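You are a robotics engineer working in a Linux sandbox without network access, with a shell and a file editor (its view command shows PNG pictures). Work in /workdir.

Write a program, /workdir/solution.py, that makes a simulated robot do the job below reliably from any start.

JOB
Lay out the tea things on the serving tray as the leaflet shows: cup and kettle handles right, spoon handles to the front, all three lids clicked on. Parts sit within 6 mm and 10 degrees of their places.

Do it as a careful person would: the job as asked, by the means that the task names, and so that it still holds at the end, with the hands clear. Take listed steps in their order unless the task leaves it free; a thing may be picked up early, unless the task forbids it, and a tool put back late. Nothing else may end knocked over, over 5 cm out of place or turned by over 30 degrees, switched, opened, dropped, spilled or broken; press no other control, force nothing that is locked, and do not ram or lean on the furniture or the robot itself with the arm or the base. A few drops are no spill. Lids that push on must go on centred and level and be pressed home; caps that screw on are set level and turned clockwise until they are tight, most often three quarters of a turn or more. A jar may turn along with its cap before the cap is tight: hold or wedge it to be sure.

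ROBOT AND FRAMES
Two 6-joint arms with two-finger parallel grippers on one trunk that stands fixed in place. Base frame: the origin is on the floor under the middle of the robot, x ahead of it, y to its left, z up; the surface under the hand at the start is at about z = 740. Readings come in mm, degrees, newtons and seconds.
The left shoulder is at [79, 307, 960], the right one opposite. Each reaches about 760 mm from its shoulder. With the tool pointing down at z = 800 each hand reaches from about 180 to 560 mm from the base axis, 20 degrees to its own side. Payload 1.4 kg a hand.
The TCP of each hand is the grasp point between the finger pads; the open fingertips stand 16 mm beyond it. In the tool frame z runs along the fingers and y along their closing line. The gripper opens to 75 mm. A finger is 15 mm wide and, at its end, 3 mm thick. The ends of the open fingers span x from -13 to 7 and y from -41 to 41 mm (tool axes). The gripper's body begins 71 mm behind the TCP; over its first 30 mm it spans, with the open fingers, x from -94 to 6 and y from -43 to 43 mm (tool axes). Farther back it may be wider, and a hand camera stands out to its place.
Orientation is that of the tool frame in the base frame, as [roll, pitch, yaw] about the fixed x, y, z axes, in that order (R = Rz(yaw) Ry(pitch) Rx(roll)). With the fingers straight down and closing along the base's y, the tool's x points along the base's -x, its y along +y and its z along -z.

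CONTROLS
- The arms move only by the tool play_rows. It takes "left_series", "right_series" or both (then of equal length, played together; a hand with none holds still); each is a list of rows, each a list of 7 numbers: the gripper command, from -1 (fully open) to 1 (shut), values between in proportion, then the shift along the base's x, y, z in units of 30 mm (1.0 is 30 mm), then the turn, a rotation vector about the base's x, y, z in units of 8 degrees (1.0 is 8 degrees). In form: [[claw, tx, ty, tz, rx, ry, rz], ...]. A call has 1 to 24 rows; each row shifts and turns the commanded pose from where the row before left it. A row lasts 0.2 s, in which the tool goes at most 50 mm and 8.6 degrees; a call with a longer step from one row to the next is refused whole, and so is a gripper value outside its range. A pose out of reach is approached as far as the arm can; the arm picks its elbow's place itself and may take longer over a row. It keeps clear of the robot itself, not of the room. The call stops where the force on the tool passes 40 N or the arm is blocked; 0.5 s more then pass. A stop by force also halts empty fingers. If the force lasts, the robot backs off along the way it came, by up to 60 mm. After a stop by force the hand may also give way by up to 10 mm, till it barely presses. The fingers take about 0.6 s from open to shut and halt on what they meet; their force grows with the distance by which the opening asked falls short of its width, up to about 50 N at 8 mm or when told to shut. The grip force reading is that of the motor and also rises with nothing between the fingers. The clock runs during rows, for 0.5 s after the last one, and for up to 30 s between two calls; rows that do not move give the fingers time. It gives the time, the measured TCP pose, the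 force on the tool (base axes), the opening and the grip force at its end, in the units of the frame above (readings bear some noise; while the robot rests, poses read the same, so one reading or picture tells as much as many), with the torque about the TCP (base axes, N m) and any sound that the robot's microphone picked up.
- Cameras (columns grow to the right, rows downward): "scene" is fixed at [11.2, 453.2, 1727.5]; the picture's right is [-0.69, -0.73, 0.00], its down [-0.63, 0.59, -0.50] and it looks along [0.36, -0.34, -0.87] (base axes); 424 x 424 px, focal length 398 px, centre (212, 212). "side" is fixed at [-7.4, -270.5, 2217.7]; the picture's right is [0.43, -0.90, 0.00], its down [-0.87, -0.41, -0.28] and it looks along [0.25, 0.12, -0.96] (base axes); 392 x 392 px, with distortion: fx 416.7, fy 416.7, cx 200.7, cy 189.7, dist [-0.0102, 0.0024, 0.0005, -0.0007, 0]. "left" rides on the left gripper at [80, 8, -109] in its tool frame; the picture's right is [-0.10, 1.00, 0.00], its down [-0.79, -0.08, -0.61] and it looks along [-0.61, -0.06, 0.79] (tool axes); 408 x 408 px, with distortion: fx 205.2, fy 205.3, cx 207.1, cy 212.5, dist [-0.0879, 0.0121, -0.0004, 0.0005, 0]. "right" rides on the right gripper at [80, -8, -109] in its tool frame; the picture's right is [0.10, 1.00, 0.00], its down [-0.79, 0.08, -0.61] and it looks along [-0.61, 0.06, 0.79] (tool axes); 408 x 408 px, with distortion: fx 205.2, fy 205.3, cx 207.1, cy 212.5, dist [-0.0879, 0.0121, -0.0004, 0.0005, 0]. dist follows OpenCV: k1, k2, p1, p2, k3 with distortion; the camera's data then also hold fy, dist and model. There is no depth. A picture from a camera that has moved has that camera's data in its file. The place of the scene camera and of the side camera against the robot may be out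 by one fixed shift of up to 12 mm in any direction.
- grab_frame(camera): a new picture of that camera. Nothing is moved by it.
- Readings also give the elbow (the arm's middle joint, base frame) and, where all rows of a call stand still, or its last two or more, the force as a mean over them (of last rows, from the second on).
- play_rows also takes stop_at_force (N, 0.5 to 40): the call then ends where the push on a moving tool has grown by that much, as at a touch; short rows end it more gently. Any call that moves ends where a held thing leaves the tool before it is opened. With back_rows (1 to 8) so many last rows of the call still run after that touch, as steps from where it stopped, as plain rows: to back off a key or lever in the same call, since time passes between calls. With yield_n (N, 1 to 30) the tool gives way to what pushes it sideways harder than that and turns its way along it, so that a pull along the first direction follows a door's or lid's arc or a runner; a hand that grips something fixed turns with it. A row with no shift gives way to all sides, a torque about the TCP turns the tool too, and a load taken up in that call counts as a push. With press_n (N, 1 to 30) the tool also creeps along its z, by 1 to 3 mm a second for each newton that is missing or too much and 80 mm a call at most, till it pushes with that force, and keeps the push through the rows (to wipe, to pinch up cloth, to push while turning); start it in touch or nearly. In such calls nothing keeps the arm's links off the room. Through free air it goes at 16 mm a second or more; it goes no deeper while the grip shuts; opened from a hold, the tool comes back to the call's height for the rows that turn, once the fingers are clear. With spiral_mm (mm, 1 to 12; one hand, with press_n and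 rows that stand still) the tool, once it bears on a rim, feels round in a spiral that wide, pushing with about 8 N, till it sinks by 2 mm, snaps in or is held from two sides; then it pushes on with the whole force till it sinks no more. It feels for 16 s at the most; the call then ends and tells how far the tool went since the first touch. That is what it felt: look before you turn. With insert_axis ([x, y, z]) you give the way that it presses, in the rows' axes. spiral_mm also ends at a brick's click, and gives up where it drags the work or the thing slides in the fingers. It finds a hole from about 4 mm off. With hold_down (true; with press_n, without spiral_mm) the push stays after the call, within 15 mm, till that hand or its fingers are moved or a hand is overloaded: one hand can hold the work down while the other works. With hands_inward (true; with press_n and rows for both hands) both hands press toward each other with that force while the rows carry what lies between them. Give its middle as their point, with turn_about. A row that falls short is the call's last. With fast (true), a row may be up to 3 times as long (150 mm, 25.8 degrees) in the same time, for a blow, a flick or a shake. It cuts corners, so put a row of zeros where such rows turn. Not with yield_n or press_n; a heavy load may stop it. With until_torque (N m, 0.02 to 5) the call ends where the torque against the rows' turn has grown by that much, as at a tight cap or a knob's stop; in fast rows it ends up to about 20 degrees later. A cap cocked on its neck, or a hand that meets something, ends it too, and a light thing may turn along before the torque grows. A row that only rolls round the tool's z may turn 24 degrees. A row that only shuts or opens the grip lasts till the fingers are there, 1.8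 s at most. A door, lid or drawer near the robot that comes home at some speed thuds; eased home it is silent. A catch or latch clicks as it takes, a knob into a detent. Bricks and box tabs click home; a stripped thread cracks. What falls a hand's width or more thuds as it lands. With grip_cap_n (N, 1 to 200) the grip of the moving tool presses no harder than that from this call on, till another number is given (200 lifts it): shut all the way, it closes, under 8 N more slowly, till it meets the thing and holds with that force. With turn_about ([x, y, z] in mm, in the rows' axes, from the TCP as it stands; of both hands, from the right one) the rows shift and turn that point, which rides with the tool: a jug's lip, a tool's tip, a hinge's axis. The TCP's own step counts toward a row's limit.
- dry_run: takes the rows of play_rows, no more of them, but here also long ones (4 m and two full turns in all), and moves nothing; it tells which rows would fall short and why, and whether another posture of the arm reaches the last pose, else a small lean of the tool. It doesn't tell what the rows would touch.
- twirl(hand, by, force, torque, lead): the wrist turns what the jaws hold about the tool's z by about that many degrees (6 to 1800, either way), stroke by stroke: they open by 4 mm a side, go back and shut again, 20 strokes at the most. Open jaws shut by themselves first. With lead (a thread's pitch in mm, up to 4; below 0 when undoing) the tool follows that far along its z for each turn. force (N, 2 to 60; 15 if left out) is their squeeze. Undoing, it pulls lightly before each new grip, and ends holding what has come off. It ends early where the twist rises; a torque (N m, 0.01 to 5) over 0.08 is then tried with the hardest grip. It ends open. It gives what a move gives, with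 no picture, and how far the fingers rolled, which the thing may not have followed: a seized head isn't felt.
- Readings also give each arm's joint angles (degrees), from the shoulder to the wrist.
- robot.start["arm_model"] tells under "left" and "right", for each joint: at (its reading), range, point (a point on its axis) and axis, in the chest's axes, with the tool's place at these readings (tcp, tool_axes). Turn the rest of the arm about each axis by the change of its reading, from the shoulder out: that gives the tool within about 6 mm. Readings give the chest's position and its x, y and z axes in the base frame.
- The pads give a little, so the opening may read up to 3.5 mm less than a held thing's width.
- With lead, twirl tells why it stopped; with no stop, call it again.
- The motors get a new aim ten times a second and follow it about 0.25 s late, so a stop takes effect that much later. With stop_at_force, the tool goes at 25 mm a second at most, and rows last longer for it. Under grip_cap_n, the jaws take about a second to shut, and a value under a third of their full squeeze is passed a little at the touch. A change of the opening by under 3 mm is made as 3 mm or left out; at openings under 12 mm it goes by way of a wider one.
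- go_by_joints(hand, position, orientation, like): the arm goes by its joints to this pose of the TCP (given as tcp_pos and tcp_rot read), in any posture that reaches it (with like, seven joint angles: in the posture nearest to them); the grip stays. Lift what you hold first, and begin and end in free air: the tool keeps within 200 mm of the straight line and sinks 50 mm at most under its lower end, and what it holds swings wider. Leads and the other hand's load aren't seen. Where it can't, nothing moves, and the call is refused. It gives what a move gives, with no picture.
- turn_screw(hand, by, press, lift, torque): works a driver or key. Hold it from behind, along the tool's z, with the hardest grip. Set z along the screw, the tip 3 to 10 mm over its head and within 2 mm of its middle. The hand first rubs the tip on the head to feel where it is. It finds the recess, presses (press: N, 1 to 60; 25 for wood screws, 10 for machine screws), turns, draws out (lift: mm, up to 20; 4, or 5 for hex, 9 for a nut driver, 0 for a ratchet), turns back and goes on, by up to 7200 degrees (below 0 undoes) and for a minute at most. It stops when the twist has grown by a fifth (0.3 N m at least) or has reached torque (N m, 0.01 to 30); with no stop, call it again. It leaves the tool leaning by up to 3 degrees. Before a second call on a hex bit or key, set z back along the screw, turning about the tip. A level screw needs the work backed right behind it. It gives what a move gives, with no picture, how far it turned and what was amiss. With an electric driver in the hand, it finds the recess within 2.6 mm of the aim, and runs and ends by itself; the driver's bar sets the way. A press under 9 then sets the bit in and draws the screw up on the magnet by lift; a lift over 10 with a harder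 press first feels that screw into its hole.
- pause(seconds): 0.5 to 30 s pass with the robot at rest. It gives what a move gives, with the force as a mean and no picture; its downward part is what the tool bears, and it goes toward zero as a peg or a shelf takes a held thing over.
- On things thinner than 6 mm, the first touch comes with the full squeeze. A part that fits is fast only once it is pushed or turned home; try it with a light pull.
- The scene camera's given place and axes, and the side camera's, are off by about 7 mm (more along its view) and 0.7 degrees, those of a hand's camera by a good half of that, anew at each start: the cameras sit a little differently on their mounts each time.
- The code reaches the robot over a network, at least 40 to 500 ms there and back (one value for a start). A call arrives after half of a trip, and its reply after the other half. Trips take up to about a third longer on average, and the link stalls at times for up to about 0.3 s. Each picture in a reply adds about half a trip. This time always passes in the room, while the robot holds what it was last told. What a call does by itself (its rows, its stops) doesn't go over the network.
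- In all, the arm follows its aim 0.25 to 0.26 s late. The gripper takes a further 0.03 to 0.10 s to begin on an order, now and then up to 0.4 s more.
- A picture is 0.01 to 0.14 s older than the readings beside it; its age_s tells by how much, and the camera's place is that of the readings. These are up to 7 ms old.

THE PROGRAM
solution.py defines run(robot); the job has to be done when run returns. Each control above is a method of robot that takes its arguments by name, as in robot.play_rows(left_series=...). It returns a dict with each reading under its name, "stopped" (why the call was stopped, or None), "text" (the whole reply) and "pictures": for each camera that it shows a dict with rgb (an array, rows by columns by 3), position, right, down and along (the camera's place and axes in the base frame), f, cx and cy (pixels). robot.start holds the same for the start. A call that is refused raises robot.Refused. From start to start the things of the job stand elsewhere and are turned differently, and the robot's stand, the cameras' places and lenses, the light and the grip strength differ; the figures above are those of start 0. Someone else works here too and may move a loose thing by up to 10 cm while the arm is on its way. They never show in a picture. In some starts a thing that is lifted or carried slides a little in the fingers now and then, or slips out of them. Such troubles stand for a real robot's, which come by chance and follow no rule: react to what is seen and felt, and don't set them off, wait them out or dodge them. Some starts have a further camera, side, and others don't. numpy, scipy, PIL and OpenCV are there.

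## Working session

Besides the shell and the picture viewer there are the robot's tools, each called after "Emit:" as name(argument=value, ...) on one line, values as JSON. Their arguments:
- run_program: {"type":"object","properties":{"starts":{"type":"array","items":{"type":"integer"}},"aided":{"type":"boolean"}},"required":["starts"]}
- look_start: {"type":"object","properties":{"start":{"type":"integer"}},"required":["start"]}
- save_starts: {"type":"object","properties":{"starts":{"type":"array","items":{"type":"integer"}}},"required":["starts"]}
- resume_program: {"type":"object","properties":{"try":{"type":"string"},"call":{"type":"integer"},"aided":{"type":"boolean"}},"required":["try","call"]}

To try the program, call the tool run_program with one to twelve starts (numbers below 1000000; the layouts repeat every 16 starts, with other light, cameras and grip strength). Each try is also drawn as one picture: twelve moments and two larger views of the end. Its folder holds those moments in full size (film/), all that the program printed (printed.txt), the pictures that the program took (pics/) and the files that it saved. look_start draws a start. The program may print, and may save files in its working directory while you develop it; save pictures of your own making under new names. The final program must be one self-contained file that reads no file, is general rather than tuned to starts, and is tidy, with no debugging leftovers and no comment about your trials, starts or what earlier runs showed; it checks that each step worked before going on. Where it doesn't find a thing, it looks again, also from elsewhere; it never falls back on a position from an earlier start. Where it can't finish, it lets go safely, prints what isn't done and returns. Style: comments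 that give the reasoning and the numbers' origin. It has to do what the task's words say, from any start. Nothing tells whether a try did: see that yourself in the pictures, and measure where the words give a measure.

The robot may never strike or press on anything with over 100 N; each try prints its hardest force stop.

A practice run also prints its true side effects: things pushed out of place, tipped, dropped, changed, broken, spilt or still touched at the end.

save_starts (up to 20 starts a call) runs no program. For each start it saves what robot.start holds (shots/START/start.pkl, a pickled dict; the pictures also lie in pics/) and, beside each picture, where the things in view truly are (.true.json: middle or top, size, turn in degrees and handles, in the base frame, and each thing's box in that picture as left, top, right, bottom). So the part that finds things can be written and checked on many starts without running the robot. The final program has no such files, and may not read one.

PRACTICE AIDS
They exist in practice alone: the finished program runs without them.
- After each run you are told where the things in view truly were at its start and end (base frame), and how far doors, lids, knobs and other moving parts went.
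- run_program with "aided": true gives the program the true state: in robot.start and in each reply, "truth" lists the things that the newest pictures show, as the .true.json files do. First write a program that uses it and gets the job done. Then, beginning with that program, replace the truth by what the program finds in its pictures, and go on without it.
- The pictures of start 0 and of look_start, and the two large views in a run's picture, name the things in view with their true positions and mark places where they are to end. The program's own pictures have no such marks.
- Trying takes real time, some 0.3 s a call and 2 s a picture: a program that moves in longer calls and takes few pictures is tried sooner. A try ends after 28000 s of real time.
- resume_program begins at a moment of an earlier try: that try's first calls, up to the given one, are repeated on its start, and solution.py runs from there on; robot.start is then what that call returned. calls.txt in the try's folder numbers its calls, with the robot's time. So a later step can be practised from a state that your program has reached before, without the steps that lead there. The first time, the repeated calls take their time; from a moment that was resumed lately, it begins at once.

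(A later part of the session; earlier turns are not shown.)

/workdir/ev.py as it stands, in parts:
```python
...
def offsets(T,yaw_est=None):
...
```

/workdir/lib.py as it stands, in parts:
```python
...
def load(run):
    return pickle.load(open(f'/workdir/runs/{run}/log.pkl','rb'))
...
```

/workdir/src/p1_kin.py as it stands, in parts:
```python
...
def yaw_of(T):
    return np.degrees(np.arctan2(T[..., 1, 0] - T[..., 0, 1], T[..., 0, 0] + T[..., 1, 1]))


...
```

Emit:
run_program(starts=[108,109,110,111,112,113,114,115,116,117,118,121], aided=true)

```text
start 108: the program ran to its end; ended at 1549 s after 971 calls; force stops 0; side effects: none; picture: runs/039_start108/film.png
truly, at the start (base frame, mm): serving tray middle [368.0, 134.0, 749.0], turned -84.0 degrees; small guest kettle middle [506.0, 540.0, 810.0], turned -91.0 degrees; small fluted glass middle [337.0, 599.0, 790.0], turned -91.0 degrees; banded napkin pack middle [350.0, 489.0, 777.0], turned -1.0 degrees; rimmed cork coaster middle [413.0, -428.0, 746.0], turned -101.0 degrees; round napkin stand middle [715.0, -449.0, 768.0], turned -112.0 degrees; blue-rimmed saucer middle [252.0, -233.0, 748.0], turned -95.0 degrees; blue-banded cup middle [414.0, -212.0, 771.0], turned -157.0 degrees; black-handled spoon middle [586.0, 108.0, 745.0], turned -7.0 degrees; blue-rimmed saucer middle [271.0, -477.0, 748.0], turned 98.0 degrees; blue-banded cup middle [419.0, -321.0, 771.0], turned 32.0 degrees; black-handled spoon middle [584.0, -41.0, 745.0], turned -12.0 degrees; pink tea tub middle [553.0, -204.0, 760.0], turned -76.0 degrees; tea bag pack middle [784.0, -217.0, 757.0], turned -45.0 degrees; pink sugar tub middle [572.0, -296.0, 760.0], turned -86.0 degrees;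 sugar sachet pack middle [673.0, -224.0, 757.0], turned 62.0 degrees
truly, at the end (base frame, mm): serving tray middle [368.0, 133.0, 749.0], turned -84.0 degrees; small guest kettle middle [453.0, -14.0, 812.0], turned -85.0 degrees; small fluted glass middle [286.0, -38.0, 798.0], turned -21.0 degrees; banded napkin pack middle [437.0, 298.0, 787.0], turned 89.0 degrees; rimmed cork coaster middle [286.0, -39.0, 752.0], turned 97.0 degrees; round napkin stand middle [437.0, 300.0, 774.0], turned -88.0 degrees; blue-rimmed saucer middle [295.0, 108.0, 754.0], turned -76.0 degrees; blue-banded cup middle [278.0, 259.0, 782.0], turned -85.0 degrees; black-handled spoon middle [285.0, 189.0, 751.0], turned -85.0 degrees; blue-rimmed saucer middle [278.0, 271.0, 754.0], turned 147.0 degrees; blue-banded cup middle [296.0, 97.0, 782.0], turned -85.0 degrees; black-handled spoon middle [302.0, 24.0, 751.0], turned -86.0 degrees; pink tea tub middle [451.0, 205.0, 766.0], turned 96.0 degrees; tea bag pack middle [451.0, 207.0, 767.0], turned -84.0 degrees; pink sugar tub middle [457.0, 127.0, 766.0], turned 95.0 degrees; sugar sachet pack middle [457.0, 126.0, 767.0], turned 94.0 degrees
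undone []
cpu 83

start 109: the program ran to its end; ended at 1589 s after 888 calls; force stops 0; side effects: none; picture: runs/039_start109/film.png
truly, at the start (base frame, mm): serving tray middle [336.0, 51.0, 749.0], turned -89.0 degrees; small guest kettle middle [473.0, 480.0, 810.0], turned -87.0 degrees; small fluted glass middle [300.0, 526.0, 790.0], turned -87.0 degrees; banded napkin pack middle [321.0, 417.0, 777.0], turned 3.0 degrees; rimmed cork coaster middle [340.0, -496.0, 746.0], turned 150.0 degrees; round napkin stand middle [674.0, -518.0, 768.0], turned -165.0 degrees; blue-rimmed saucer middle [216.0, -258.0, 748.0], turned -84.0 degrees; blue-banded cup middle [367.0, -246.0, 771.0], turned -149.0 degrees; black-handled spoon middle [529.0, -34.0, 745.0], turned 1.0 degrees; blue-rimmed saucer middle [205.0, -470.0, 748.0], turned -89.0 degrees; blue-banded cup middle [355.0, -354.0, 771.0], turned 176.0 degrees; black-handled spoon middle [592.0, -23.0, 745.0], turned -1.0 degrees; pink tea tub middle [642.0, -337.0, 760.0], turned -111.0 degrees; tea bag pack middle [557.0, -246.0, 757.0], turned 83.0 degrees; pink sugar tub middle [480.0, -320.0, 760.0], turned -78.0 degrees; sugar sachet pack middle [547.0, -165.0, 757.0], turned 82.0 degrees
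truly, at the end (base frame, mm): serving tray middle [334.0, 47.0, 749.0], turned -88.0 degrees; small guest kettle middle [415.0, -104.0, 812.0], turned -86.0 degrees; small fluted glass middle [238.0, -118.0, 798.0], turned 79.0 degrees; banded napkin pack middle [418.0, 209.0, 787.0], turned -91.0 degrees; rimmed cork coaster middle [238.0, -120.0, 752.0], turned -42.0 degrees; round napkin stand middle [418.0, 205.0, 774.0], turned -89.0 degrees; blue-rimmed saucer middle [258.0, 29.0, 754.0], turned -66.0 degrees; blue-banded cup middle [257.0, 16.0, 782.0], turned -90.0 degrees; black-handled spoon middle [254.0, 111.0, 751.0], turned -89.0 degrees; blue-rimmed saucer middle [251.0, 196.0, 755.0], turned -56.0 degrees; blue-banded cup middle [253.0, 183.0, 782.0], turned -88.0 degrees; black-handled spoon middle [259.0, -57.0, 751.0], turned -89.0 degrees; pink tea tub middle [419.0, 115.0, 766.0], turned -88.0 degrees; tea bag pack middle [418.0, 114.0, 767.0], turned 91.0 degrees; pink sugar tub middle [423.0, 34.0, 766.0], turned -88.0 degrees; sugar sachet pack middle [423.0, 33.0, 767.0], turned 93.0 degrees
undone []
cpu 77

start 110: the program ran to its end; ended at 1442 s after 766 calls; force stops 1, the hardest at 40 N; side effects: none; picture: runs/039_start110/film.png
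truly, at the start (base frame, mm): serving tray middle [307.0, 32.0, 749.0], turned -88.0 degrees; small guest kettle middle [507.0, 495.0, 810.0], turned -66.0 degrees; small fluted glass middle [329.0, 477.0, 790.0], turned -66.0 degrees; banded napkin pack middle [388.0, 383.0, 777.0], turned 24.0 degrees; rimmed cork coaster middle [337.0, -512.0, 746.0], turned 180.0 degrees; round napkin stand middle [616.0, -438.0, 768.0], turned 153.0 degrees; blue-rimmed saucer middle [202.0, -310.0, 748.0], turned -89.0 degrees; blue-banded cup middle [361.0, -272.0, 771.0], turned -149.0 degrees; black-handled spoon middle [508.0, 4.0, 745.0], turned 8.0 degrees; blue-rimmed saucer middle [214.0, -465.0, 748.0], turned -93.0 degrees; blue-banded cup middle [352.0, -399.0, 771.0], turned -176.0 degrees; black-handled spoon middle [561.0, 11.0, 745.0], turned -2.0 degrees; pink tea tub middle [492.0, -242.0, 760.0], turned -88.0 degrees; tea bag pack middle [618.0, -227.0, 757.0], turned 92.0 degrees; pink sugar tub middle [479.0, -321.0, 760.0], turned -97.0 degrees; sugar sachet pack middle [606.0, -317.0, 757.0], turned -110.0 degrees
truly, at the end (base frame, mm): serving tray middle [308.0, 32.0, 749.0], turned -88.0 degrees; small guest kettle middle [386.0, -116.0, 812.0], turned -88.0 degrees; small fluted glass middle [218.0, -136.0, 798.0], turned -4.0 degrees; banded napkin pack middle [390.0, 196.0, 787.0], turned -87.0 degrees; rimmed cork coaster middle [216.0, -135.0, 752.0], turned -85.0 degrees; round napkin stand middle [389.0, 196.0, 774.0], turned -88.0 degrees; blue-rimmed saucer middle [224.0, 176.0, 754.0], turned -70.0 degrees; blue-banded cup middle [233.0, -1.0, 782.0], turned -88.0 degrees; black-handled spoon middle [229.0, 93.0, 751.0], turned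 -87.0 degrees; blue-rimmed saucer middle [234.0, 13.0, 754.0], turned -45.0 degrees; blue-banded cup middle [226.0, 163.0, 782.0], turned -88.0 degrees; black-handled spoon middle [235.0, -70.0, 751.0], turned -88.0 degrees; pink tea tub middle [395.0, 99.0, 766.0], turned -88.0 degrees; tea bag pack middle [394.0, 100.0, 767.0], turned 91.0 degrees; pink sugar tub middle [396.0, 24.0, 766.0], turned -88.0 degrees; sugar sachet pack middle [396.0, 23.0, 767.0], turned -87.0 degrees
undone []
cpu 67

start 111: the program ran to its end; ended at 1158 s after 770 calls; force stops 0; side effects: none; picture: runs/039_start111/film.png
truly, at the start (base frame, mm): serving tray middle [321.0, 43.0, 749.0], turned -87.0 degrees; small guest kettle middle [468.0, 454.0, 810.0], turned -92.0 degrees; small fluted glass middle [300.0, 516.0, 790.0], turned -92.0 degrees; banded napkin pack middle [312.0, 405.0, 777.0], turned -2.0 degrees; rimmed cork coaster middle [362.0, -462.0, 746.0], turned -99.0 degrees; round napkin stand middle [719.0, -437.0, 768.0], turned -140.0 degrees; blue-rimmed saucer middle [215.0, -289.0, 748.0], turned -93.0 degrees; blue-banded cup middle [377.0, -256.0, 771.0], turned -163.0 degrees; black-handled spoon middle [524.0, -22.0, 745.0], turned -1.0 degrees; blue-rimmed saucer middle [249.0, -505.0, 748.0], turned -178.0 degrees; blue-banded cup middle [353.0, -360.0, 771.0], turned 155.0 degrees; black-handled spoon middle [594.0, -37.0, 745.0], turned -6.0 degrees; pink tea tub middle [574.0, -251.0, 760.0], turned -84.0 degrees; tea bag pack middle [685.0, -162.0, 757.0], turned 160.0 degrees; pink sugar tub middle [520.0, -337.0, 760.0], turned -74.0 degrees; sugar sachet pack middle [554.0, -163.0, 757.0], turned -172.0 degrees
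truly, at the end (base frame, mm): serving tray middle [320.0, 42.0, 749.0], turned -87.0 degrees; small guest kettle middle [407.0, -108.0, 812.0], turned -88.0 degrees; small fluted glass middle [232.0, -125.0, 798.0], turned 92.0 degrees; banded napkin pack middle [397.0, 204.0, 787.0], turned -84.0 degrees; rimmed cork coaster middle [232.0, -127.0, 752.0], turned 25.0 degrees; round napkin stand middle [397.0, 204.0, 774.0], turned -86.0 degrees; blue-rimmed saucer middle [244.0, 19.0, 754.0], turned -97.0 degrees; blue-banded cup middle [246.0, 8.0, 782.0], turned -93.0 degrees; black-handled spoon middle [239.0, 101.0, 751.0], turned -87.0 degrees; blue-rimmed saucer middle [238.0, 183.0, 754.0], turned -117.0 degrees; blue-banded cup middle [239.0, 171.0, 782.0], turned -87.0 degrees; black-handled spoon middle [250.0, -62.0, 751.0], turned -87.0 degrees; pink tea tub middle [406.0, 112.0, 766.0], turned -86.0 degrees; tea bag pack middle [405.0, 114.0, 767.0], turned -86.0 degrees; pink sugar tub middle [409.0, 35.0, 766.0], turned -87.0 degrees; sugar sachet pack middle [408.0, 35.0, 767.0], turned 94.0 degrees
undone []
cpu 70

start 112: the program ran to its end; ended at 1332 s after 820 calls; force stops 0; side effects: none; picture: runs/039_start112/film.png
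truly, at the start (base frame, mm): serving tray middle [318.0, 43.0, 749.0], turned -92.0 degrees; small guest kettle middle [434.0, 428.0, 810.0], turned -85.0 degrees; small fluted glass middle [259.0, 469.0, 790.0], turned -85.0 degrees; banded napkin pack middle [284.0, 360.0, 777.0], turned 5.0 degrees; rimmed cork coaster middle [397.0, -573.0, 746.0], turned -120.0 degrees; round napkin stand middle [696.0, -489.0, 768.0], turned -65.0 degrees; blue-rimmed saucer middle [222.0, -326.0, 748.0], turned -87.0 degrees; blue-banded cup middle [371.0, -247.0, 771.0], turned -170.0 degrees; black-handled spoon middle [530.0, 4.0, 745.0], turned 16.0 degrees; blue-rimmed saucer middle [237.0, -500.0, 748.0], turned -70.0 degrees; blue-banded cup middle [355.0, -354.0, 771.0], turned -172.0 degrees; black-handled spoon middle [587.0, -22.0, 745.0], turned -3.0 degrees; pink tea tub middle [516.0, -266.0, 760.0], turned -93.0 degrees; tea bag pack middle [719.0, -348.0, 757.0], turned 26.0 degrees; pink sugar tub middle [463.0, -342.0, 760.0], turned -100.0 degrees; sugar sachet pack middle [551.0, -172.0, 757.0], turned 165.0 degrees
truly, at the end (base frame, mm): serving tray middle [317.0, 43.0, 749.0], turned -92.0 degrees; small guest kettle middle [386.0, -111.0, 812.0], turned -92.0 degrees; small fluted glass middle [213.0, -116.0, 798.0], turned -40.0 degrees; banded napkin pack middle [408.0, 202.0, 787.0], turned -91.0 degrees; rimmed cork coaster middle [214.0, -118.0, 752.0], turned 31.0 degrees; round napkin stand middle [409.0, 199.0, 774.0], turned 89.0 degrees; blue-rimmed saucer middle [239.0, 26.0, 754.0], turned -87.0 degrees; blue-banded cup middle [240.0, 15.0, 782.0], turned -91.0 degrees; black-handled spoon middle [241.0, 110.0, 751.0], turned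 -92.0 degrees; blue-rimmed saucer middle [244.0, 191.0, 754.0], turned -14.0 degrees; blue-banded cup middle [246.0, 180.0, 782.0], turned -92.0 degrees; black-handled spoon middle [238.0, -56.0, 751.0], turned -92.0 degrees; pink tea tub middle [408.0, 106.0, 766.0], turned -92.0 degrees; tea bag pack middle [406.0, 105.0, 767.0], turned 88.0 degrees; pink sugar tub middle [406.0, 28.0, 766.0], turned -92.0 degrees; sugar sachet pack middle [405.0, 27.0, 767.0], turned -91.0 degrees
undone []
cpu 85

start 113: the program ran to its end; ended at 1678 s after 839 calls; force stops 0; side effects: none; picture: runs/039_start113/film.png
truly, at the start (base frame, mm): serving tray middle [314.0, 40.0, 749.0], turned -94.0 degrees; small guest kettle middle [431.0, 469.0, 810.0], turned -85.0 degrees; small fluted glass middle [256.0, 509.0, 790.0], turned -85.0 degrees; banded napkin pack middle [282.0, 401.0, 777.0], turned 5.0 degrees; rimmed cork coaster middle [372.0, -513.0, 746.0], turned -16.0 degrees; round napkin stand middle [743.0, -384.0, 768.0], turned 135.0 degrees; blue-rimmed saucer middle [213.0, -304.0, 748.0], turned -82.0 degrees; blue-banded cup middle [356.0, -265.0, 771.0], turned -160.0 degrees; black-handled spoon middle [530.0, -42.0, 745.0], turned 6.0 degrees; blue-rimmed saucer middle [208.0, -453.0, 748.0], turned -85.0 degrees; blue-banded cup middle [370.0, -371.0, 771.0], turned 170.0 degrees; black-handled spoon middle [587.0, -33.0, 745.0], turned -3.0 degrees; pink tea tub middle [611.0, -286.0, 760.0], turned 111.0 degrees; tea bag pack middle [615.0, -168.0, 757.0], turned -132.0 degrees; pink sugar tub middle [478.0, -295.0, 760.0], turned -91.0 degrees; sugar sachet pack middle [745.0, -191.0, 757.0], turned 84.0 degrees
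truly, at the end (base frame, mm): serving tray middle [314.0, 40.0, 749.0], turned -94.0 degrees; small guest kettle middle [377.0, -119.0, 812.0], turned -94.0 degrees; small fluted glass middle [204.0, -115.0, 798.0], turned -43.0 degrees; banded napkin pack middle [414.0, 193.0, 787.0], turned -94.0 degrees; rimmed cork coaster middle [203.0, -116.0, 752.0], turned 85.0 degrees; round napkin stand middle [415.0, 192.0, 774.0], turned -94.0 degrees; blue-rimmed saucer middle [248.0, 193.0, 754.0], turned -59.0 degrees; blue-banded cup middle [235.0, 15.0, 782.0], turned -98.0 degrees; black-handled spoon middle [240.0, 111.0, 751.0], turned -93.0 degrees; blue-rimmed saucer middle [235.0, 25.0, 754.0], turned -83.0 degrees; blue-banded cup middle [247.0, 182.0, 782.0], turned -94.0 degrees; black-handled spoon middle [229.0, -53.0, 751.0], turned -94.0 degrees; pink tea tub middle [406.0, 98.0, 766.0], turned 86.0 degrees; tea bag pack middle [406.0, 98.0, 767.0], turned -94.0 degrees; pink sugar tub middle [400.0, 19.0, 766.0], turned -93.0 degrees; sugar sachet pack middle [399.0, 20.0, 767.0], turned 88.0 degrees
undone []
cpu 79

start 114: the program ran to its end; ended at 1437 s after 769 calls; force stops 0; side effects: none; picture: runs/039_start114/film.png
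truly, at the start (base frame, mm): serving tray middle [375.0, 58.0, 749.0], turned -93.0 degrees; small guest kettle middle [474.0, 465.0, 810.0], turned -95.0 degrees; small fluted glass middle [310.0, 538.0, 790.0], turned -95.0 degrees; banded napkin pack middle [315.0, 427.0, 777.0], turned -5.0 degrees; rimmed cork coaster middle [398.0, -533.0, 746.0], turned -71.0 degrees; round napkin stand middle [731.0, -436.0, 768.0], turned -34.0 degrees; blue-rimmed saucer middle [276.0, -279.0, 748.0], turned -86.0 degrees; blue-banded cup middle [411.0, -236.0, 771.0], turned -179.0 degrees; black-handled spoon middle [582.0, -46.0, 745.0], turned -10.0 degrees; blue-rimmed saucer middle [264.0, -461.0, 748.0], turned 87.0 degrees; blue-banded cup middle [427.0, -394.0, 771.0], turned 63.0 degrees; black-handled spoon middle [644.0, 2.0, 745.0], turned -5.0 degrees; pink tea tub middle [581.0, -260.0, 760.0], turned -88.0 degrees; tea bag pack middle [605.0, -163.0, 757.0], turned -34.0 degrees; pink sugar tub middle [535.0, -342.0, 760.0], turned -83.0 degrees; sugar sachet pack middle [758.0, -295.0, 757.0], turned -71.0 degrees
truly, at the end (base frame, mm): serving tray middle [375.0, 58.0, 749.0], turned -93.0 degrees; small guest kettle middle [444.0, -97.0, 812.0], turned -94.0 degrees; small fluted glass middle [270.0, -101.0, 798.0], turned 111.0 degrees; banded napkin pack middle [471.0, 215.0, 787.0], turned -92.0 degrees; rimmed cork coaster middle [269.0, -100.0, 752.0], turned 107.0 degrees; round napkin stand middle [472.0, 213.0, 774.0], turned 88.0 degrees; blue-rimmed saucer middle [295.0, 43.0, 754.0], turned -78.0 degrees; blue-banded cup middle [297.0, 31.0, 782.0], turned -93.0 degrees; black-handled spoon middle [300.0, 125.0, 751.0], turned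 -93.0 degrees; blue-rimmed saucer middle [307.0, 209.0, 754.0], turned 129.0 degrees; blue-banded cup middle [305.0, 196.0, 782.0], turned -93.0 degrees; black-handled spoon middle [294.0, -38.0, 751.0], turned -94.0 degrees; pink tea tub middle [467.0, 119.0, 766.0], turned -92.0 degrees; tea bag pack middle [464.0, 118.0, 767.0], turned -92.0 degrees; pink sugar tub middle [464.0, 40.0, 766.0], turned -93.0 degrees; sugar sachet pack middle [463.0, 40.0, 767.0], turned -92.0 degrees
undone []
cpu 64

start 115: the program ran to its end; ended at 1340 s after 877 calls; force stops 0; side effects: none; picture: runs/039_start115/film.png
truly, at the start (base frame, mm): serving tray middle [302.0, 45.0, 749.0], turned -90.0 degrees; small guest kettle middle [458.0, 501.0, 810.0], turned -81.0 degrees; small fluted glass middle [281.0, 530.0, 790.0], turned -81.0 degrees; banded napkin pack middle [314.0, 423.0, 777.0], turned 9.0 degrees; rimmed cork coaster middle [377.0, -518.0, 746.0], turned 113.0 degrees; round napkin stand middle [635.0, -523.0, 768.0], turned -14.0 degrees; blue-rimmed saucer middle [209.0, -308.0, 748.0], turned -85.0 degrees; blue-banded cup middle [354.0, -266.0, 771.0], turned -150.0 degrees; black-handled spoon middle [518.0, 47.0, 745.0], turned 1.0 degrees; blue-rimmed saucer middle [200.0, -512.0, 748.0], turned -178.0 degrees; blue-banded cup middle [367.0, -404.0, 771.0], turned 175.0 degrees; black-handled spoon middle [566.0, 29.0, 745.0], turned 0.0 degrees; pink tea tub middle [480.0, -283.0, 760.0], turned -92.0 degrees; tea bag pack middle [778.0, -351.0, 757.0], turned 6.0 degrees; pink sugar tub middle [555.0, -168.0, 760.0], turned 6.0 degrees; sugar sachet pack middle [715.0, -249.0, 757.0], turned 158.0 degrees
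truly, at the end (base frame, mm): serving tray middle [300.0, 43.0, 749.0], turned -90.0 degrees; small guest kettle middle [377.0, -110.0, 812.0], turned -91.0 degrees; small fluted glass middle [205.0, -119.0, 798.0], turned -34.0 degrees; banded napkin pack middle [385.0, 204.0, 787.0], turned -89.0 degrees; rimmed cork coaster middle [204.0, -122.0, 752.0], turned -112.0 degrees; round napkin stand middle [386.0, 200.0, 774.0], turned 91.0 degrees; blue-rimmed saucer middle [225.0, 190.0, 754.0], turned -73.0 degrees; blue-banded cup middle [223.0, 12.0, 782.0], turned -90.0 degrees; black-handled spoon middle [222.0, 108.0, 751.0], turned -90.0 degrees; blue-rimmed saucer middle [223.0, 25.0, 754.0], turned 180.0 degrees; blue-banded cup middle [226.0, 180.0, 782.0], turned -93.0 degrees; black-handled spoon middle [225.0, -59.0, 751.0], turned -90.0 degrees; pink tea tub middle [390.0, 109.0, 766.0], turned -90.0 degrees; tea bag pack middle [388.0, 109.0, 767.0], turned 89.0 degrees; pink sugar tub middle [390.0, 30.0, 766.0], turned -90.0 degrees; sugar sachet pack middle [389.0, 31.0, 767.0], turned -89.0 degrees
undone []
cpu 81

start 116: the program ran to its end; ended at 1655 s after 987 calls; force stops 0; side effects: none; picture: runs/039_start116/film.png
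truly, at the start (base frame, mm): serving tray middle [332.0, 54.0, 749.0], turned -91.0 degrees; small guest kettle middle [496.0, 500.0, 810.0], turned -69.0 degrees; small fluted glass middle [317.0, 493.0, 790.0], turned -69.0 degrees; banded napkin pack middle [370.0, 395.0, 777.0], turned 21.0 degrees; rimmed cork coaster middle [290.0, -576.0, 746.0], turned -131.0 degrees; round napkin stand middle [618.0, -517.0, 768.0], turned -176.0 degrees; blue-rimmed saucer middle [196.0, -305.0, 748.0], turned -90.0 degrees; blue-banded cup middle [359.0, -252.0, 771.0], turned -154.0 degrees; black-handled spoon middle [532.0, -46.0, 745.0], turned 0.0 degrees; blue-rimmed saucer middle [204.0, -450.0, 748.0], turned -84.0 degrees; blue-banded cup middle [370.0, -365.0, 771.0], turned 176.0 degrees; black-handled spoon middle [580.0, -40.0, 745.0], turned -5.0 degrees; pink tea tub middle [567.0, -216.0, 760.0], turned -86.0 degrees; tea bag pack middle [633.0, -383.0, 757.0], turned 61.0 degrees; pink sugar tub middle [533.0, -307.0, 760.0], turned 69.0 degrees; sugar sachet pack middle [676.0, -277.0, 757.0], turned 61.0 degrees
truly, at the end (base frame, mm): serving tray middle [331.0, 53.0, 749.0], turned -90.0 degrees; small guest kettle middle [404.0, -100.0, 812.0], turned -91.0 degrees; small fluted glass middle [232.0, -108.0, 798.0], turned 5.0 degrees; banded napkin pack middle [423.0, 210.0, 787.0], turned -90.0 degrees; rimmed cork coaster middle [230.0, -109.0, 752.0], turned 19.0 degrees; round napkin stand middle [423.0, 211.0, 774.0], turned -89.0 degrees; blue-rimmed saucer middle [258.0, 202.0, 754.0], turned -85.0 degrees; blue-banded cup middle [253.0, 21.0, 783.0], turned -90.0 degrees; black-handled spoon middle [253.0, 119.0, 751.0], turned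 -89.0 degrees; blue-rimmed saucer middle [253.0, 32.0, 755.0], turned -47.0 degrees; blue-banded cup middle [258.0, 189.0, 782.0], turned -92.0 degrees; black-handled spoon middle [251.0, -46.0, 751.0], turned -90.0 degrees; pink tea tub middle [420.0, 115.0, 766.0], turned -90.0 degrees; tea bag pack middle [419.0, 115.0, 767.0], turned 91.0 degrees; pink sugar tub middle [421.0, 40.0, 766.0], turned 91.0 degrees; sugar sachet pack middle [419.0, 40.0, 767.0], turned 93.0 degrees
undone []
cpu 89

start 117: the program ran to its end; ended at 1543 s after 940 calls; force stops 0; side effects: none; picture: runs/039_start117/film.png
truly, at the start (base frame, mm): serving tray middle [318.0, 32.0, 749.0], turned -91.0 degrees; small guest kettle middle [521.0, 465.0, 810.0], turned -96.0 degrees; small fluted glass middle [358.0, 540.0, 790.0], turned -96.0 degrees; banded napkin pack middle [361.0, 429.0, 777.0], turned -6.0 degrees; rimmed cork coaster middle [379.0, -521.0, 746.0], turned 129.0 degrees; round napkin stand middle [641.0, -540.0, 768.0], turned -137.0 degrees; blue-rimmed saucer middle [219.0, -276.0, 748.0], turned -93.0 degrees; blue-banded cup middle [359.0, -260.0, 771.0], turned -131.0 degrees; black-handled spoon middle [528.0, -81.0, 745.0], turned 2.0 degrees; blue-rimmed saucer middle [233.0, -534.0, 748.0], turned 11.0 degrees; blue-banded cup middle [313.0, -400.0, 771.0], turned -171.0 degrees; black-handled spoon middle [590.0, -70.0, 745.0], turned -3.0 degrees; pink tea tub middle [532.0, -252.0, 760.0], turned -96.0 degrees; tea bag pack middle [630.0, -228.0, 757.0], turned 74.0 degrees; pink sugar tub middle [536.0, -337.0, 760.0], turned -77.0 degrees; sugar sachet pack middle [677.0, -314.0, 757.0], turned 156.0 degrees
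truly, at the end (base frame, mm): serving tray middle [318.0, 32.0, 749.0], turned -91.0 degrees; small guest kettle middle [392.0, -124.0, 812.0], turned -93.0 degrees; small fluted glass middle [214.0, -131.0, 798.0], turned 158.0 degrees; banded napkin pack middle [409.0, 188.0, 787.0], turned -90.0 degrees; rimmed cork coaster middle [216.0, -130.0, 752.0], turned 113.0 degrees; round napkin stand middle [409.0, 188.0, 774.0], turned -91.0 degrees; blue-rimmed saucer middle [240.0, 181.0, 755.0], turned -91.0 degrees; blue-banded cup middle [241.0, 1.0, 782.0], turned -91.0 degrees; black-handled spoon middle [242.0, 99.0, 751.0], turned -91.0 degrees; blue-rimmed saucer middle [242.0, 14.0, 754.0], turned -5.0 degrees; blue-banded cup middle [240.0, 167.0, 782.0], turned -92.0 degrees; black-handled spoon middle [238.0, -67.0, 751.0], turned -91.0 degrees; pink tea tub middle [405.0, 96.0, 766.0], turned -91.0 degrees; tea bag pack middle [404.0, 95.0, 767.0], turned 89.0 degrees; pink sugar tub middle [406.0, 18.0, 766.0], turned -91.0 degrees; sugar sachet pack middle [404.0, 18.0, 767.0], turned 89.0 degrees
undone []
cpu 89

start 118: the program ran to its end; ended at 1558 s after 798 calls; force stops 0; side effects: none; picture: runs/039_start118/film.png
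truly, at the start (base frame, mm): serving tray middle [389.0, 66.0, 749.0], turned -90.0 degrees; small guest kettle middle [460.0, 452.0, 810.0], turned -91.0 degrees; small fluted glass middle [291.0, 513.0, 790.0], turned -91.0 degrees; banded napkin pack middle [304.0, 403.0, 777.0], turned -1.0 degrees; rimmed cork coaster middle [414.0, -524.0, 746.0], turned 156.0 degrees; round napkin stand middle [666.0, -486.0, 768.0], turned 42.0 degrees; blue-rimmed saucer middle [255.0, -272.0, 748.0], turned -99.0 degrees; blue-banded cup middle [412.0, -263.0, 771.0], turned -153.0 degrees; black-handled spoon middle [587.0, -39.0, 745.0], turned 7.0 degrees; blue-rimmed saucer middle [263.0, -487.0, 748.0], turned -105.0 degrees; blue-banded cup middle [418.0, -361.0, 771.0], turned -173.0 degrees; black-handled spoon middle [634.0, -46.0, 745.0], turned 0.0 degrees; pink tea tub middle [560.0, -233.0, 760.0], turned -92.0 degrees; tea bag pack middle [662.0, -203.0, 757.0], turned 43.0 degrees; pink sugar tub middle [577.0, -321.0, 760.0], turned -62.0 degrees; sugar sachet pack middle [711.0, -290.0, 757.0], turned -123.0 degrees
truly, at the end (base frame, mm): serving tray middle [389.0, 66.0, 749.0], turned -90.0 degrees; small guest kettle middle [466.0, -88.0, 812.0], turned -89.0 degrees; small fluted glass middle [292.0, -98.0, 798.0], turned -30.0 degrees; banded napkin pack middle [477.0, 224.0, 787.0], turned -90.0 degrees; rimmed cork coaster middle [294.0, -97.0, 752.0], turned -177.0 degrees; round napkin stand middle [476.0, 223.0, 774.0], turned 91.0 degrees; blue-rimmed saucer middle [311.0, 212.0, 754.0], turned -129.0 degrees; blue-banded cup middle [312.0, 203.0, 782.0], turned -89.0 degrees; black-handled spoon middle [312.0, 129.0, 751.0], turned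 -89.0 degrees; blue-rimmed saucer middle [314.0, 48.0, 754.0], turned 120.0 degrees; blue-banded cup middle [312.0, 34.0, 782.0], turned -89.0 degrees; black-handled spoon middle [313.0, -35.0, 751.0], turned -90.0 degrees; pink tea tub middle [478.0, 131.0, 766.0], turned -91.0 degrees; tea bag pack middle [478.0, 133.0, 767.0], turned 89.0 degrees; pink sugar tub middle [479.0, 55.0, 766.0], turned -90.0 degrees; sugar sachet pack middle [477.0, 54.0, 767.0], turned -89.0 degrees
undone []
cpu 61

start 121: the program ran to its end; ended at 1185 s after 753 calls; force stops 0; side effects: none; picture: runs/039_start121/film.png
truly, at the start (base frame, mm): serving tray middle [375.0, 79.0, 749.0], turned -90.0 degrees; small guest kettle middle [451.0, 543.0, 810.0], turned -74.0 degrees; small fluted glass middle [272.0, 549.0, 790.0], turned -74.0 degrees; banded napkin pack middle [318.0, 448.0, 777.0], turned 16.0 degrees; rimmed cork coaster middle [418.0, -520.0, 746.0], turned 164.0 degrees; round napkin stand middle [665.0, -464.0, 768.0], turned -177.0 degrees; blue-rimmed saucer middle [270.0, -245.0, 748.0], turned -80.0 degrees; blue-banded cup middle [404.0, -216.0, 771.0], turned -150.0 degrees; black-handled spoon middle [590.0, -7.0, 745.0], turned 2.0 degrees; blue-rimmed saucer middle [273.0, -389.0, 748.0], turned -95.0 degrees; blue-banded cup middle [403.0, -364.0, 771.0], turned 6.0 degrees; black-handled spoon middle [641.0, 18.0, 745.0], turned -2.0 degrees; pink tea tub middle [516.0, -185.0, 760.0], turned -92.0 degrees; tea bag pack middle [659.0, -140.0, 757.0], turned 109.0 degrees; pink sugar tub middle [531.0, -275.0, 760.0], turned 10.0 degrees; sugar sachet pack middle [633.0, -306.0, 757.0], turned -72.0 degrees
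truly, at the end (base frame, mm): serving tray middle [376.0, 79.0, 749.0], turned -90.0 degrees; small guest kettle middle [450.0, -71.0, 812.0], turned -91.0 degrees; small fluted glass middle [275.0, -86.0, 798.0], turned -28.0 degrees; banded napkin pack middle [464.0, 241.0, 787.0], turned -90.0 degrees; rimmed cork coaster middle [276.0, -86.0, 752.0], turned -152.0 degrees; round napkin stand middle [463.0, 238.0, 774.0], turned -91.0 degrees; blue-rimmed saucer middle [297.0, 60.0, 754.0], turned -63.0 degrees; blue-banded cup middle [303.0, 214.0, 782.0], turned -91.0 degrees; black-handled spoon middle [300.0, 143.0, 751.0], turned -90.0 degrees; blue-rimmed saucer middle [300.0, 225.0, 754.0], turned -65.0 degrees; blue-banded cup middle [298.0, 49.0, 782.0], turned -92.0 degrees; black-handled spoon middle [297.0, -22.0, 751.0], turned -91.0 degrees; pink tea tub middle [466.0, 143.0, 766.0], turned -91.0 degrees; tea bag pack middle [464.0, 146.0, 767.0], turned 89.0 degrees; pink sugar tub middle [463.0, 66.0, 766.0], turned 90.0 degrees; sugar sachet pack middle [462.0, 66.0, 767.0], turned -90.0 degrees
undone []
cpu 65
```

```bash
cd /workdir && R=$(ls runs | grep ^039) && ./sm.sh $R | cut -c1-420 && python3 ev.py $R; cat ev.py
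```

```text
== 039_start108
stand*2 [LF] tea*2 sugar*3 [R:it isnt there,LF] kettle*2 . . . napkins*2 BAD(2mm,-7.0,t0) [C:stand] slid*2 tlid*2 [nosnap] . Rsaucer*2 Lsaucer*2 . . Lspoon*2 Rspoon*2 . . Lcup*2 [C:left saucer] . .
== 039_start109
. . . . . . . . slid*2 [nosnapx5,pokedFalse] . . Rsaucer*2 Lsaucer*2 . . Lspoon*2 Rspoon*2 . glass*3 [C:coasterx2] . . review [C:right cup]
== 039_start110
stand*2 . . . . . . . . tlid*2 [nosnapx3,pokedFalse] . . . . . Lspoon*3 [!the force on the too,R:stopped in row 1 (left,LF] Rspoon*2 . . . . .
== 039_start111
. . . . . . tpack*2 . . tlid [nosnap,pokedTrue] . Rsaucer*2 . . . Lspoon*2 Rspoon*2 . . . . .
== 039_start112
. . . . . spack*3 [!thud the held thing ,R:stopped in row 10 (rig,LF] tpack*2 . slid*2 . . Rsaucer*2 Lsaucer*2 . . Lspoon*2 Rspoon*2 . . Lcup*2 [C:left saucer] . .
== 039_start113
stand*2 . . kettle*2 . spack*2 [R:it isnt there,LF] . . . . . Rsaucer*2 Lsaucer*2 . . Lspoon*2 Rspoon*2 . . Lcup*2 [C:left saucer] . review [C:right cup]
== 039_start114
. . . . . . . . . tlid [nosnap] . . Lsaucer*2 . . Lspoon*2 Rspoon*2 . . Lcup*2 [C:left saucer] . .
== 039_start115
. . . . . spack*2 tpack*3 [R:it isnt there,LF] . slid*3 [R:it isnt there,LF] tlid*2 . Rsaucer*3 . . . Lspoon*2 Rspoon*2 . . . . .
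== 039_start116
stand*2 . . . . . tpack*2 [R:it isnt there,LF] napkins*2 [C:stand] slid*6 [nosnapx2,pokedFalse] . . Rsaucer*2 Lsaucer*2 . sweet*2 Lspoon*2 Rspoon*2 . . Lcup*2 [C:left saucer] . .
== 039_start117
stand*2 . . kettle*3 [!the held thing left ,R:stopped in row 5 (left,LF] . spack*2 . . . . klid*2 [nosnapx2,pokedFalse] Rsaucer*4 [LF] Lsaucer*2 . sweet*2 . Rspoon*2 . . . . .
== 039_start118
stand*2 [!the held thing left ,R:stopped in row 7 (righ,LF] . . . . spack*2 [!thud the held thing ,R:stopped in row 6 (righ,LF] . . . tlid*2 . . . . sweet*2 Lspoon*2 Rspoon*2 . . . . .
== 039_start121
stand*2 tea*2 [R:it isnt there,LF] . . . . . . slid*2 tlid*2 . . . . . Lspoon*2 Rspoon*2 . . . . .
039_start108 15: stand 4.4, napkins 4.0/2.0 yaw -6
039_start109 15: napkins 2.3/4.0, left saucer 5.3, left cup 4.9/1.6
039_start110 15: 
039_start111 15: kettle 6.1, right cup 2.9/3.5 yaw -6
039_start112 15: napkins 4.2/3.2
039_start113 15: 
039_start114 15: kettle 4.4, napkins 4.0/2.2
039_start115 15: napkins 4.1/4.1, left cup 5.3/3.7
039_start116 15: 
039_start117 15: left saucer 4.4
039_start118 15: left cup 3.7/4.4
039_start121 15: kettle 4.6, napkins 4.9/3.2
stand         mean [-0.9 -1.   0.1] sd [1.4 1.6 1.3]
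tea           mean [-0.8  0.1  0.1] sd [0.9 1.3 0.6]
sugar         mean [-1.1  0.1  0.2] sd [1.3 1.  0.6]
kettle        mean [-1.4  1.9 -0.3] sd [1.5 2.3 1.2]
sugar pack    mean [-0.8 -0.9  0.9] sd [1.4 1.  1.2]
tea pack      mean [-1.3 -1.1 -0.1] sd [1.4 1.3 0.9]
napkins       mean [-2.1 -1.1 -0.1] sd [1.7 1.6 2.3]
right saucer  mean [-0.5 -0.7  0. ] sd [1.6 1.4 0. ]
left saucer   mean [-0.4 -0.8  0. ] sd [1.5 1.9 0. ]
coaster       mean [ 1.  -0.4  0. ] sd [0.7 1.5 0. ]
left spoon    mean [-0.4 -1.2  0.3] sd [1.1 0.8 0.7]
right spoon   mean [-0.5 -0.4 -0.3] sd [1.  1.3 0.6]
glass         mean [ 0.4 -0.3  0. ] sd [1.3 1.8 0. ]
left cup      mean [-1.8  0.1 -0.5] sd [1.5 2.2 1.1]
right cup     mean [-1.8 -0.4 -1. ] sd [1.2 1.  1.9]
"""ev.py RUN... : true end offsets (tray frame), from the last truth in the log"""
from lib import *
TN={'kettle':'kettle','glass':'glass','napkin pack':'napkin pack','coaster':'coaster','stand':'napkin stand','saucer':'saucer','cup':'cup','spoon':'spoon','tea tub':'tea tub','sugar tub':'sugar tub','tea pack':'bag pack','sugar pack':'sachet'}
PER={'kettle':360,'cup':360,'spoon':360,'glass':0,'coaster':0,'saucer':0}
def offsets(T,yaw_est=None):
    t=[t for t in T if 'tray' in t['name']][0];y=t['yaw'] if yaw_est is None else t['yaw']+np.clip(wrap(yaw_est-t['yaw']),-.5,.5)
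    tt=stood(*t['centre'][:2],TABLE,y);out={}
    for place,(name,host,foot,_) in PLAN.items():
        if name not in TN: continue
        xy=np.array({**RINGS,**FRAMES}[place if host=='tray' else host][:2]);G=tt@shift(xy[0]+.8,xy[1]+(2.3 if xy[1]>0 else .9));o=[]
        for t in T:
            if TN[name] in t['name']:
                P=stood(*t['centre'][:2],0,t['yaw'])@shift({'kettle':-22.5,'cup':-13.3}.get(name,0));D=inv(G)@P
                o.append((norm(D[:2,3]),D[:2,3],wrap(yaw_of(D),PER.get(name,180) or 1e-3),t.get('tilt',0),t['centre'][2]))
        if o: out[place]=min(o,key=lambda e:e[0])
    return out
def report(off,lim=4):
    s=[]
    for p,(d,xy,yaw,tilt,z) in off.items():
        h=PLAN[p][1];dh=norm(xy-off[h][1]) if h in off else 0
        if max(d,dh)>lim or abs(yaw)>5 or tilt>3: s.append(f"{p} {d:.1f}"+(f"/{dh:.1f}" if h!='tray' else '')+(f" yaw {yaw:.0f}" if abs(yaw)>5 else '')+(f" tilt {tilt}" if tilt>3 else ''))
    return f"{len(off)}: "+', '.join(s)
if __name__=='__main__':
    ALL={}
    for r in sys.argv[1:]:
        d=pickle.load(open(f'runs/{r}/log.pkl','rb'));T={}
        last=d.get('truth') or d['log'][-1]['truth']
        off=offsets(last,yaw_of(d['tray']));print(r,report(off))
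        for p,v in off.items(): ALL.setdefault(p,[]).append([*v[1],v[2]])
    if len(sys.argv)>4:
        for p,v in ALL.items():
            v=np.array(v);v=v[norm(v[:,:2])<12];print(f'{p:13s} mean',v.mean(0).round(1),'sd',v.std(0).round(1))
```

```bash
cd /workdir && grep -n "RINGS =" -A8 src/p3_tray.py && for r in 111 114 121; do awk '/ KETTLE cpu/,/ = kettle/' runs/039_start$r/log.txt | grep -v TEXT | cut -c1-150 | tail -22; done
```

```text
10:RINGS = {"stand": (-158.3, 86.2, 46.4), "kettle": (130.9, 71.2, 64.8),
11-         "left saucer": (-147.5, -77.0, 37.5), "right saucer": (18.4, -77.0, 37.5),
12-         "coaster": (162.0, -98.7, 38.3)}                                 # x, y, radius
13-FRAMES = {"tea": (-64.8, 86.3, 30.2, 44.3), "sugar": (13.2, 86.3, 30.2, 44.3),
14-          "left spoon": (-64.8, -77.4, 15.7, 64.3), "right spoon": (100.4, -77.4, 15.7, 64.3),
15-          "sweet": (162.2, -26.5, 25.4, 13.3)}                            # x, y, half sizes
16-
17-
18-def rib_distance(xy):
[172 289s]    reached, left [-0.2, -0.4, 0.8, -0.2, 0.1, 0.2] F [-0.0, 0.0, 2.0]
[172 289s]    settle [0.1, -0.6, 0.3] -> [0.1, -0.6, 0.3, -0.2, 0.1, 0.1] in 0
[173 291s]    grip 0 gap 4.5 F 51 moved [-1.3, -2.0, 0.3]
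[175 293s]    in_hand v55 d=[-0.8, -0.3, -0.2, 1.6, -1.1, 2.0] s=0.62/0.65 gap 4.5 lean 1
[175 293s]   put FINAL [399.0, -90.0, 746.0] tilt 30 at [370, -113, 879] level 1
[178 300s]    in_hand v56 d=[-2.6, 1.4, -1.3, -1.0, -0.2, -3.8] s=0.40/0.52 gap 3.6 lean 1
[178 300s]    fit v[56] tray d=[-1.0, -0.5, -0.4, 0.0, 0.0, 0.0] s=0.50 n=181
[186 308s]    settle [0.3, -1.3, -1.4] -> [-0.9, 0.0, -0.1, 0.6, 0.3, -0.2] in 6
[187 310s]    reached, left [-0.6, 0.9, -2.4, 0.6, 0.1, -0.1] F [-1.0, -0.0, -0.0]
[188 311s]    high 0.6
[189 313s]    grip 20 gap 19.5 F 0 moved [0.2, 0.3, 0.4]
[193 318s]    fit v[57] tray d=[-0.2, 0.2, -0.1, -0.0, -0.0, 0.0] s=0.49 n=157
[193 318s]    fit v[58] tray d=[-0.6, 0.4, -0.4, 0.0, 0.0, -0.0] s=0.55 n=388
[193 318s]    fit v[57, 58] kettle d=[0.8, 1.1, 0.2, -0.8, -0.1, 0.1] s=0.42 n=344
[193 318s]    fit v[57, 58] kettle d=[-6.2, 0.2, -2.1, 1.0, -0.8, 0.3] s=0.24 n=316
[193 318s]    fit v[57, 58] kettle d=[-2.1, -3.0, -2.0, 0.3, 0.2, 2.9] s=0.20 n=355
[193 318s]    fit v[57, 58] kettle d=[3.1, 0.9, -1.8, 1.0, 0.7, 3.0] s=0.23 n=365
[193 318s]    fit v[57, 58] kettle d=[5.8, 2.6, 0.6, -0.1, 2.1, 2.2] s=0.22 n=362
[193 318s]    fit v[57, 58] kettle d=[2.8, 4.5, -2.2, -1.7, 0.6, -0.3] s=0.22 n=323
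[193 318s]    fit v[57, 58] kettle d=[-3.8, 5.0, -2.9, -0.7, -0.2, 3.9] s=0.21 n=300
[193 318s]    stands [1.2, 0.1, -0.3, -0.8, -0.1, 0.1]
[193 318s]  = kettle TRUE [0.7, 2.8] yaw 0.0 z [6.0, 138.0] tilt 0
[185 367s]    reached, left [1.9, 0.6, 0.2, 0.1, 0.0, 0.1] F [-1.0, -1.0, 2.0]
[186 368s]    settle [2.4, -0.0, -0.0] -> [0.0, 0.5, -0.2, 0.4, 0.6, -0.1] in 1
[187 371s]    grip 0 gap 4.3 F 57 moved [-2.1, -2.7, 0.4]
[189 374s]    in_hand v56 d=[-0.4, 0.2, 0.1, 1.3, -1.3, 0.2] s=0.70/0.70 gap 4.3 lean 1
[189 374s]   put FINAL [439.0, -76.0, 746.0] tilt 30 at [408, -98, 880] level 1
[192 381s]    in_hand v57 d=[0.0, -0.1, 0.0, 0.0, -0.1, 0.1] s=0.55/0.55 gap 4.3 lean 1
[192 381s]    fit v[57] tray d=[0.1, -0.3, -0.6, -0.0, 0.0, -0.0] s=0.46 n=192
[200 393s]    settle [-0.8, -1.7, -1.6] -> [-1.0, -0.8, -2.0, 0.4, -0.3, -1.3] in 6
[201 395s]    reached, left [-0.4, -0.9, -1.2, -0.0, -0.1, -0.1] F [0.0, 0.0, 2.0]
[202 396s]    high -0.6
[203 398s]    grip 20 gap 20.3 F 0 moved [3.5, -3.1, -1.9]
[207 404s]    fit v[58] tray d=[-0.8, -0.6, -0.2, 0.0, -0.0, -0.1] s=0.53 n=130
[207 404s]    fit v[59] tray d=[-0.5, -0.2, -0.4, 0.0, 0.0, -0.1] s=0.60 n=420
[207 404s]    fit v[58, 59] kettle d=[-2.5, 0.0, 0.8, -0.7, 0.2, 0.4] s=0.43 n=292
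[207 404s]    fit v[58, 59] kettle d=[-7.6, -0.7, -3.7, -0.5, -0.5, 0.1] s=0.21 n=308
[207 404s]    fit v[58, 59] kettle d=[-10.0, -3.7, 0.9, 0.8, -0.3, 0.5] s=0.23 n=315
[207 404s]    fit v[58, 59] kettle d=[-0.4, -2.2, -0.1, 1.7, 0.6, 4.4] s=0.25 n=296
[207 404s]    fit v[58, 59] kettle d=[2.0, 1.2, -1.6, -0.0, 2.5, -0.0] s=0.25 n=296
[207 404s]    fit v[58, 59] kettle d=[0.1, 5.0, -2.4, -2.0, 1.0, -1.1] s=0.30 n=306
[207 404s]    fit v[58, 59] kettle d=[-4.4, 1.5, -3.1, -3.4, -1.8, 0.0] s=0.25 n=306
[207 404s]    stands [-2.2, 0.1, 0.2, -0.7, 0.2, 0.4]
[207 404s]  = kettle TRUE [-2.1, 2.8] yaw 0.0 z [6.0, 138.0] tilt 0
[212 352s]    reached, left [0.7, 0.6, 1.6, -0.1, 0.2, 0.3] F [-0.0, 1.0, 2.0]
[213 353s]    settle [1.4, 0.1, 1.3] -> [-0.7, -0.5, 0.9, -0.2, 0.4, -0.1] in 1
[214 355s]    grip 0 gap 4.4 F 50 moved [-0.9, -2.4, 0.5]
[216 358s]    in_hand v66 d=[-0.8, -0.0, -0.0, 1.8, -0.6, 1.6] s=0.64/0.65 gap 4.4 lean 1
[216 358s]   put FINAL [446.0, -50.0, 746.0] tilt 31 at [416, -73, 879] level 1
[219 365s]    in_hand v67 d=[-0.0, -0.1, -0.0, 0.1, -0.1, -0.0] s=0.52/0.52 gap 4.4 lean 1
[219 365s]    fit v[67] tray d=[0.6, 0.4, -0.3, -0.0, -0.0, -0.1] s=0.42 n=163
[224 370s]    settle [-0.7, -1.8, 3.0] -> [-0.3, -1.0, 1.2, 0.2, -0.1, 0.9] in 3
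[225 372s]    reached, left [0.1, -2.3, -0.8, -0.2, -0.1, -0.1] F [0.0, -0.0, 1.0]
[226 373s]    high -1.3
[227 374s]    grip 20 gap 20.4 F 0 moved [4.4, -1.9, 1.1]
[231 380s]    fit v[68] tray d=[-1.3, -0.9, -0.1, 0.0, -0.0, -0.1] s=0.50 n=118
[231 380s]    fit v[69] tray d=[-1.1, -1.1, -0.4, -0.0, 0.1, -0.2] s=0.54 n=399
[231 380s]    fit v[68, 69] kettle d=[-2.9, 0.1, -0.2, -0.4, -0.2, 0.4] s=0.41 n=279
[231 380s]    fit v[68, 69] kettle d=[-7.1, -2.8, -4.5, -0.2, -1.6, 2.1] s=0.18 n=300
[231 380s]    fit v[68, 69] kettle d=[-11.4, -4.1, 0.0, 0.9, -0.2, 0.9] s=0.23 n=304
[231 380s]    fit v[68, 69] kettle d=[-1.9, -4.0, -1.0, 1.4, 0.7, 4.9] s=0.23 n=292
[231 380s]    fit v[68, 69] kettle d=[1.5, 0.8, -0.3, 0.2, 1.6, -0.1] s=0.24 n=292
[231 380s]    fit v[68, 69] kettle d=[-1.1, 3.0, -2.9, -2.1, 0.9, -0.2] s=0.27 n=304
[231 380s]    fit v[68, 69] kettle d=[-1.2, 7.8, -1.7, -1.0, -1.2, -2.4] s=0.20 n=308
[231 380s]    stands [-3.2, 0.7, -0.4, -0.4, -0.2, 0.3]
[231 380s]  = kettle TRUE [-3.4, 0.8] yaw 0.0 z [6.0, 138.0] tilt 0
```

```bash
cd /workdir && cat > t80.py <<'E'
from lib import *
import ev
r=sys.argv[1];d=pickle.load(open(f'runs/{r}/log.pkl','rb'));last=None
for i,l in enumerate(d['log']):
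    T=l['truth']
    if not T or not any('tray' in t['name'] for t in T): continue
    o=ev.offsets(T,yaw_of(d['tray']))
    if sys.argv[2] in o:
        v=o[sys.argv[2]];s=(np.round(v[1],1).tolist(),round(v[2]),v[3],v[4],[(t['centre'][:2],t['yaw']) for t in T if 'tray' in t['name']])
        if s!=last and v[0]<30: print(i,l['n'],s)
        last=s
print(yaw_of(d['tray']))
E
python3 t80.py 039_start111 kettle; grep -n "KETTLE LID\|= kettle lid" runs/039_start111/log.txt;  awk '/ KETTLE LID cpu/,/ = kettle lid/' runs/039_start111/log.txt | grep -v TEXT | cut -c1-150 | tail -22
```

```text
56 178 ([1.4, -5.8], -4, 1, 833.0, [([321.0, 43.0], -87.0)])
57 191 ([-0.2, 0.7], 0, 0, 812.0, [([321.0, 43.0], -87.0)])
106 460 ([-0.2, 1.7], 0, 0, 812.0, [([320.0, 42.0], -87.0)])
124 564 ([0.0, 6.1], -1, 0, 812.0, [([320.0, 42.0], -87.0)])
-87.08973270894676
286:[384 599s] KETTLE LID cpu 37
308:[411 637s]  = kettle lid 
[384 599s]   take kettle lid at [554.0, 255.0, 740.0] left tilt 28 at [548, 259, 773] open 51 skew False
[387 603s]    fit v[95] kettle lid d=[-0.2, -4.1, 0.0, 0.0, 0.0, -0.4] s=0.62 n=147
[391 608s]    settle [1.9, 0.2, -1.0] -> [0.1, 0.7, 0.6, -0.3, 0.6, 0.4] in 2
[392 609s]    reached, left [-0.4, 2.0, -0.3, 0.4, -0.1, -0.1] F [0.0, -0.0, 2.0]
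[393 610s]    settle [-0.4, 1.6, -0.6] -> [-0.3, 1.1, -0.7, 0.3, -0.2, -0.7] in 1
[394 613s]    grip 0 gap 22.3 F 38 moved [0.3, 0.4, 0.2]
[396 615s]    in_hand v96 d=[-1.0, -0.3, 0.3, 0.2, 0.6, -0.3] s=0.67/0.69 gap 22.3 lean 1
[396 615s]   put FINAL [401.0, -91.0, 874.0] tilt 28 at [399, -86, 907] level 1
[398 620s]    in_hand v97 d=[-0.0, 0.0, 0.1, 0.0, -0.1, -0.0] s=0.67/0.68 gap 22.3 lean 1
[398 620s]    fit v[97] tray d=[-1.6, -0.3, -0.3, 0.1, -0.1, -0.0] s=0.51 n=223
[398 620s]    fit v[97] kettle d=[-0.2, 0.1, 0.0, 0.1, 0.1, 0.1] s=0.37 n=107
[401 623s]    settle [1.8, 1.0, 1.7] -> [-0.4, -0.4, -0.9, 0.1, 0.4, 0.1] in 1
[402 625s]    reached, left [-0.1, -0.1, -1.0, 0.1, 0.1, -0.1] F [1.0, -0.0, 1.0]
[403 626s]    high -0.3
[405 628s]    !! snap 
[406 630s]    press True in 2 moved [0.2, -0.8, -1.8]
[407 632s]    grip 32 gap 32.3 F 0 moved [0.0, -0.1, 0.8]
[411 637s]    fit v[98] tray d=[-1.6, -0.2, 0.0, 0.0, -0.0, -0.0] s=0.47 n=201
[411 637s]    fit v[99] tray d=[-0.3, 0.6, -0.5, 0.0, -0.0, 0.0] s=0.50 n=400
[411 637s]    fit v[98, 99] kettle lid d=[0.3, 1.3, -0.4, 0.5, 2.0, 0.1] s=0.62 n=293
[411 637s]    stands [-0.7, -0.7, -0.7, -1.4, 1.5, 0.1]
[411 637s]  = kettle lid 
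```

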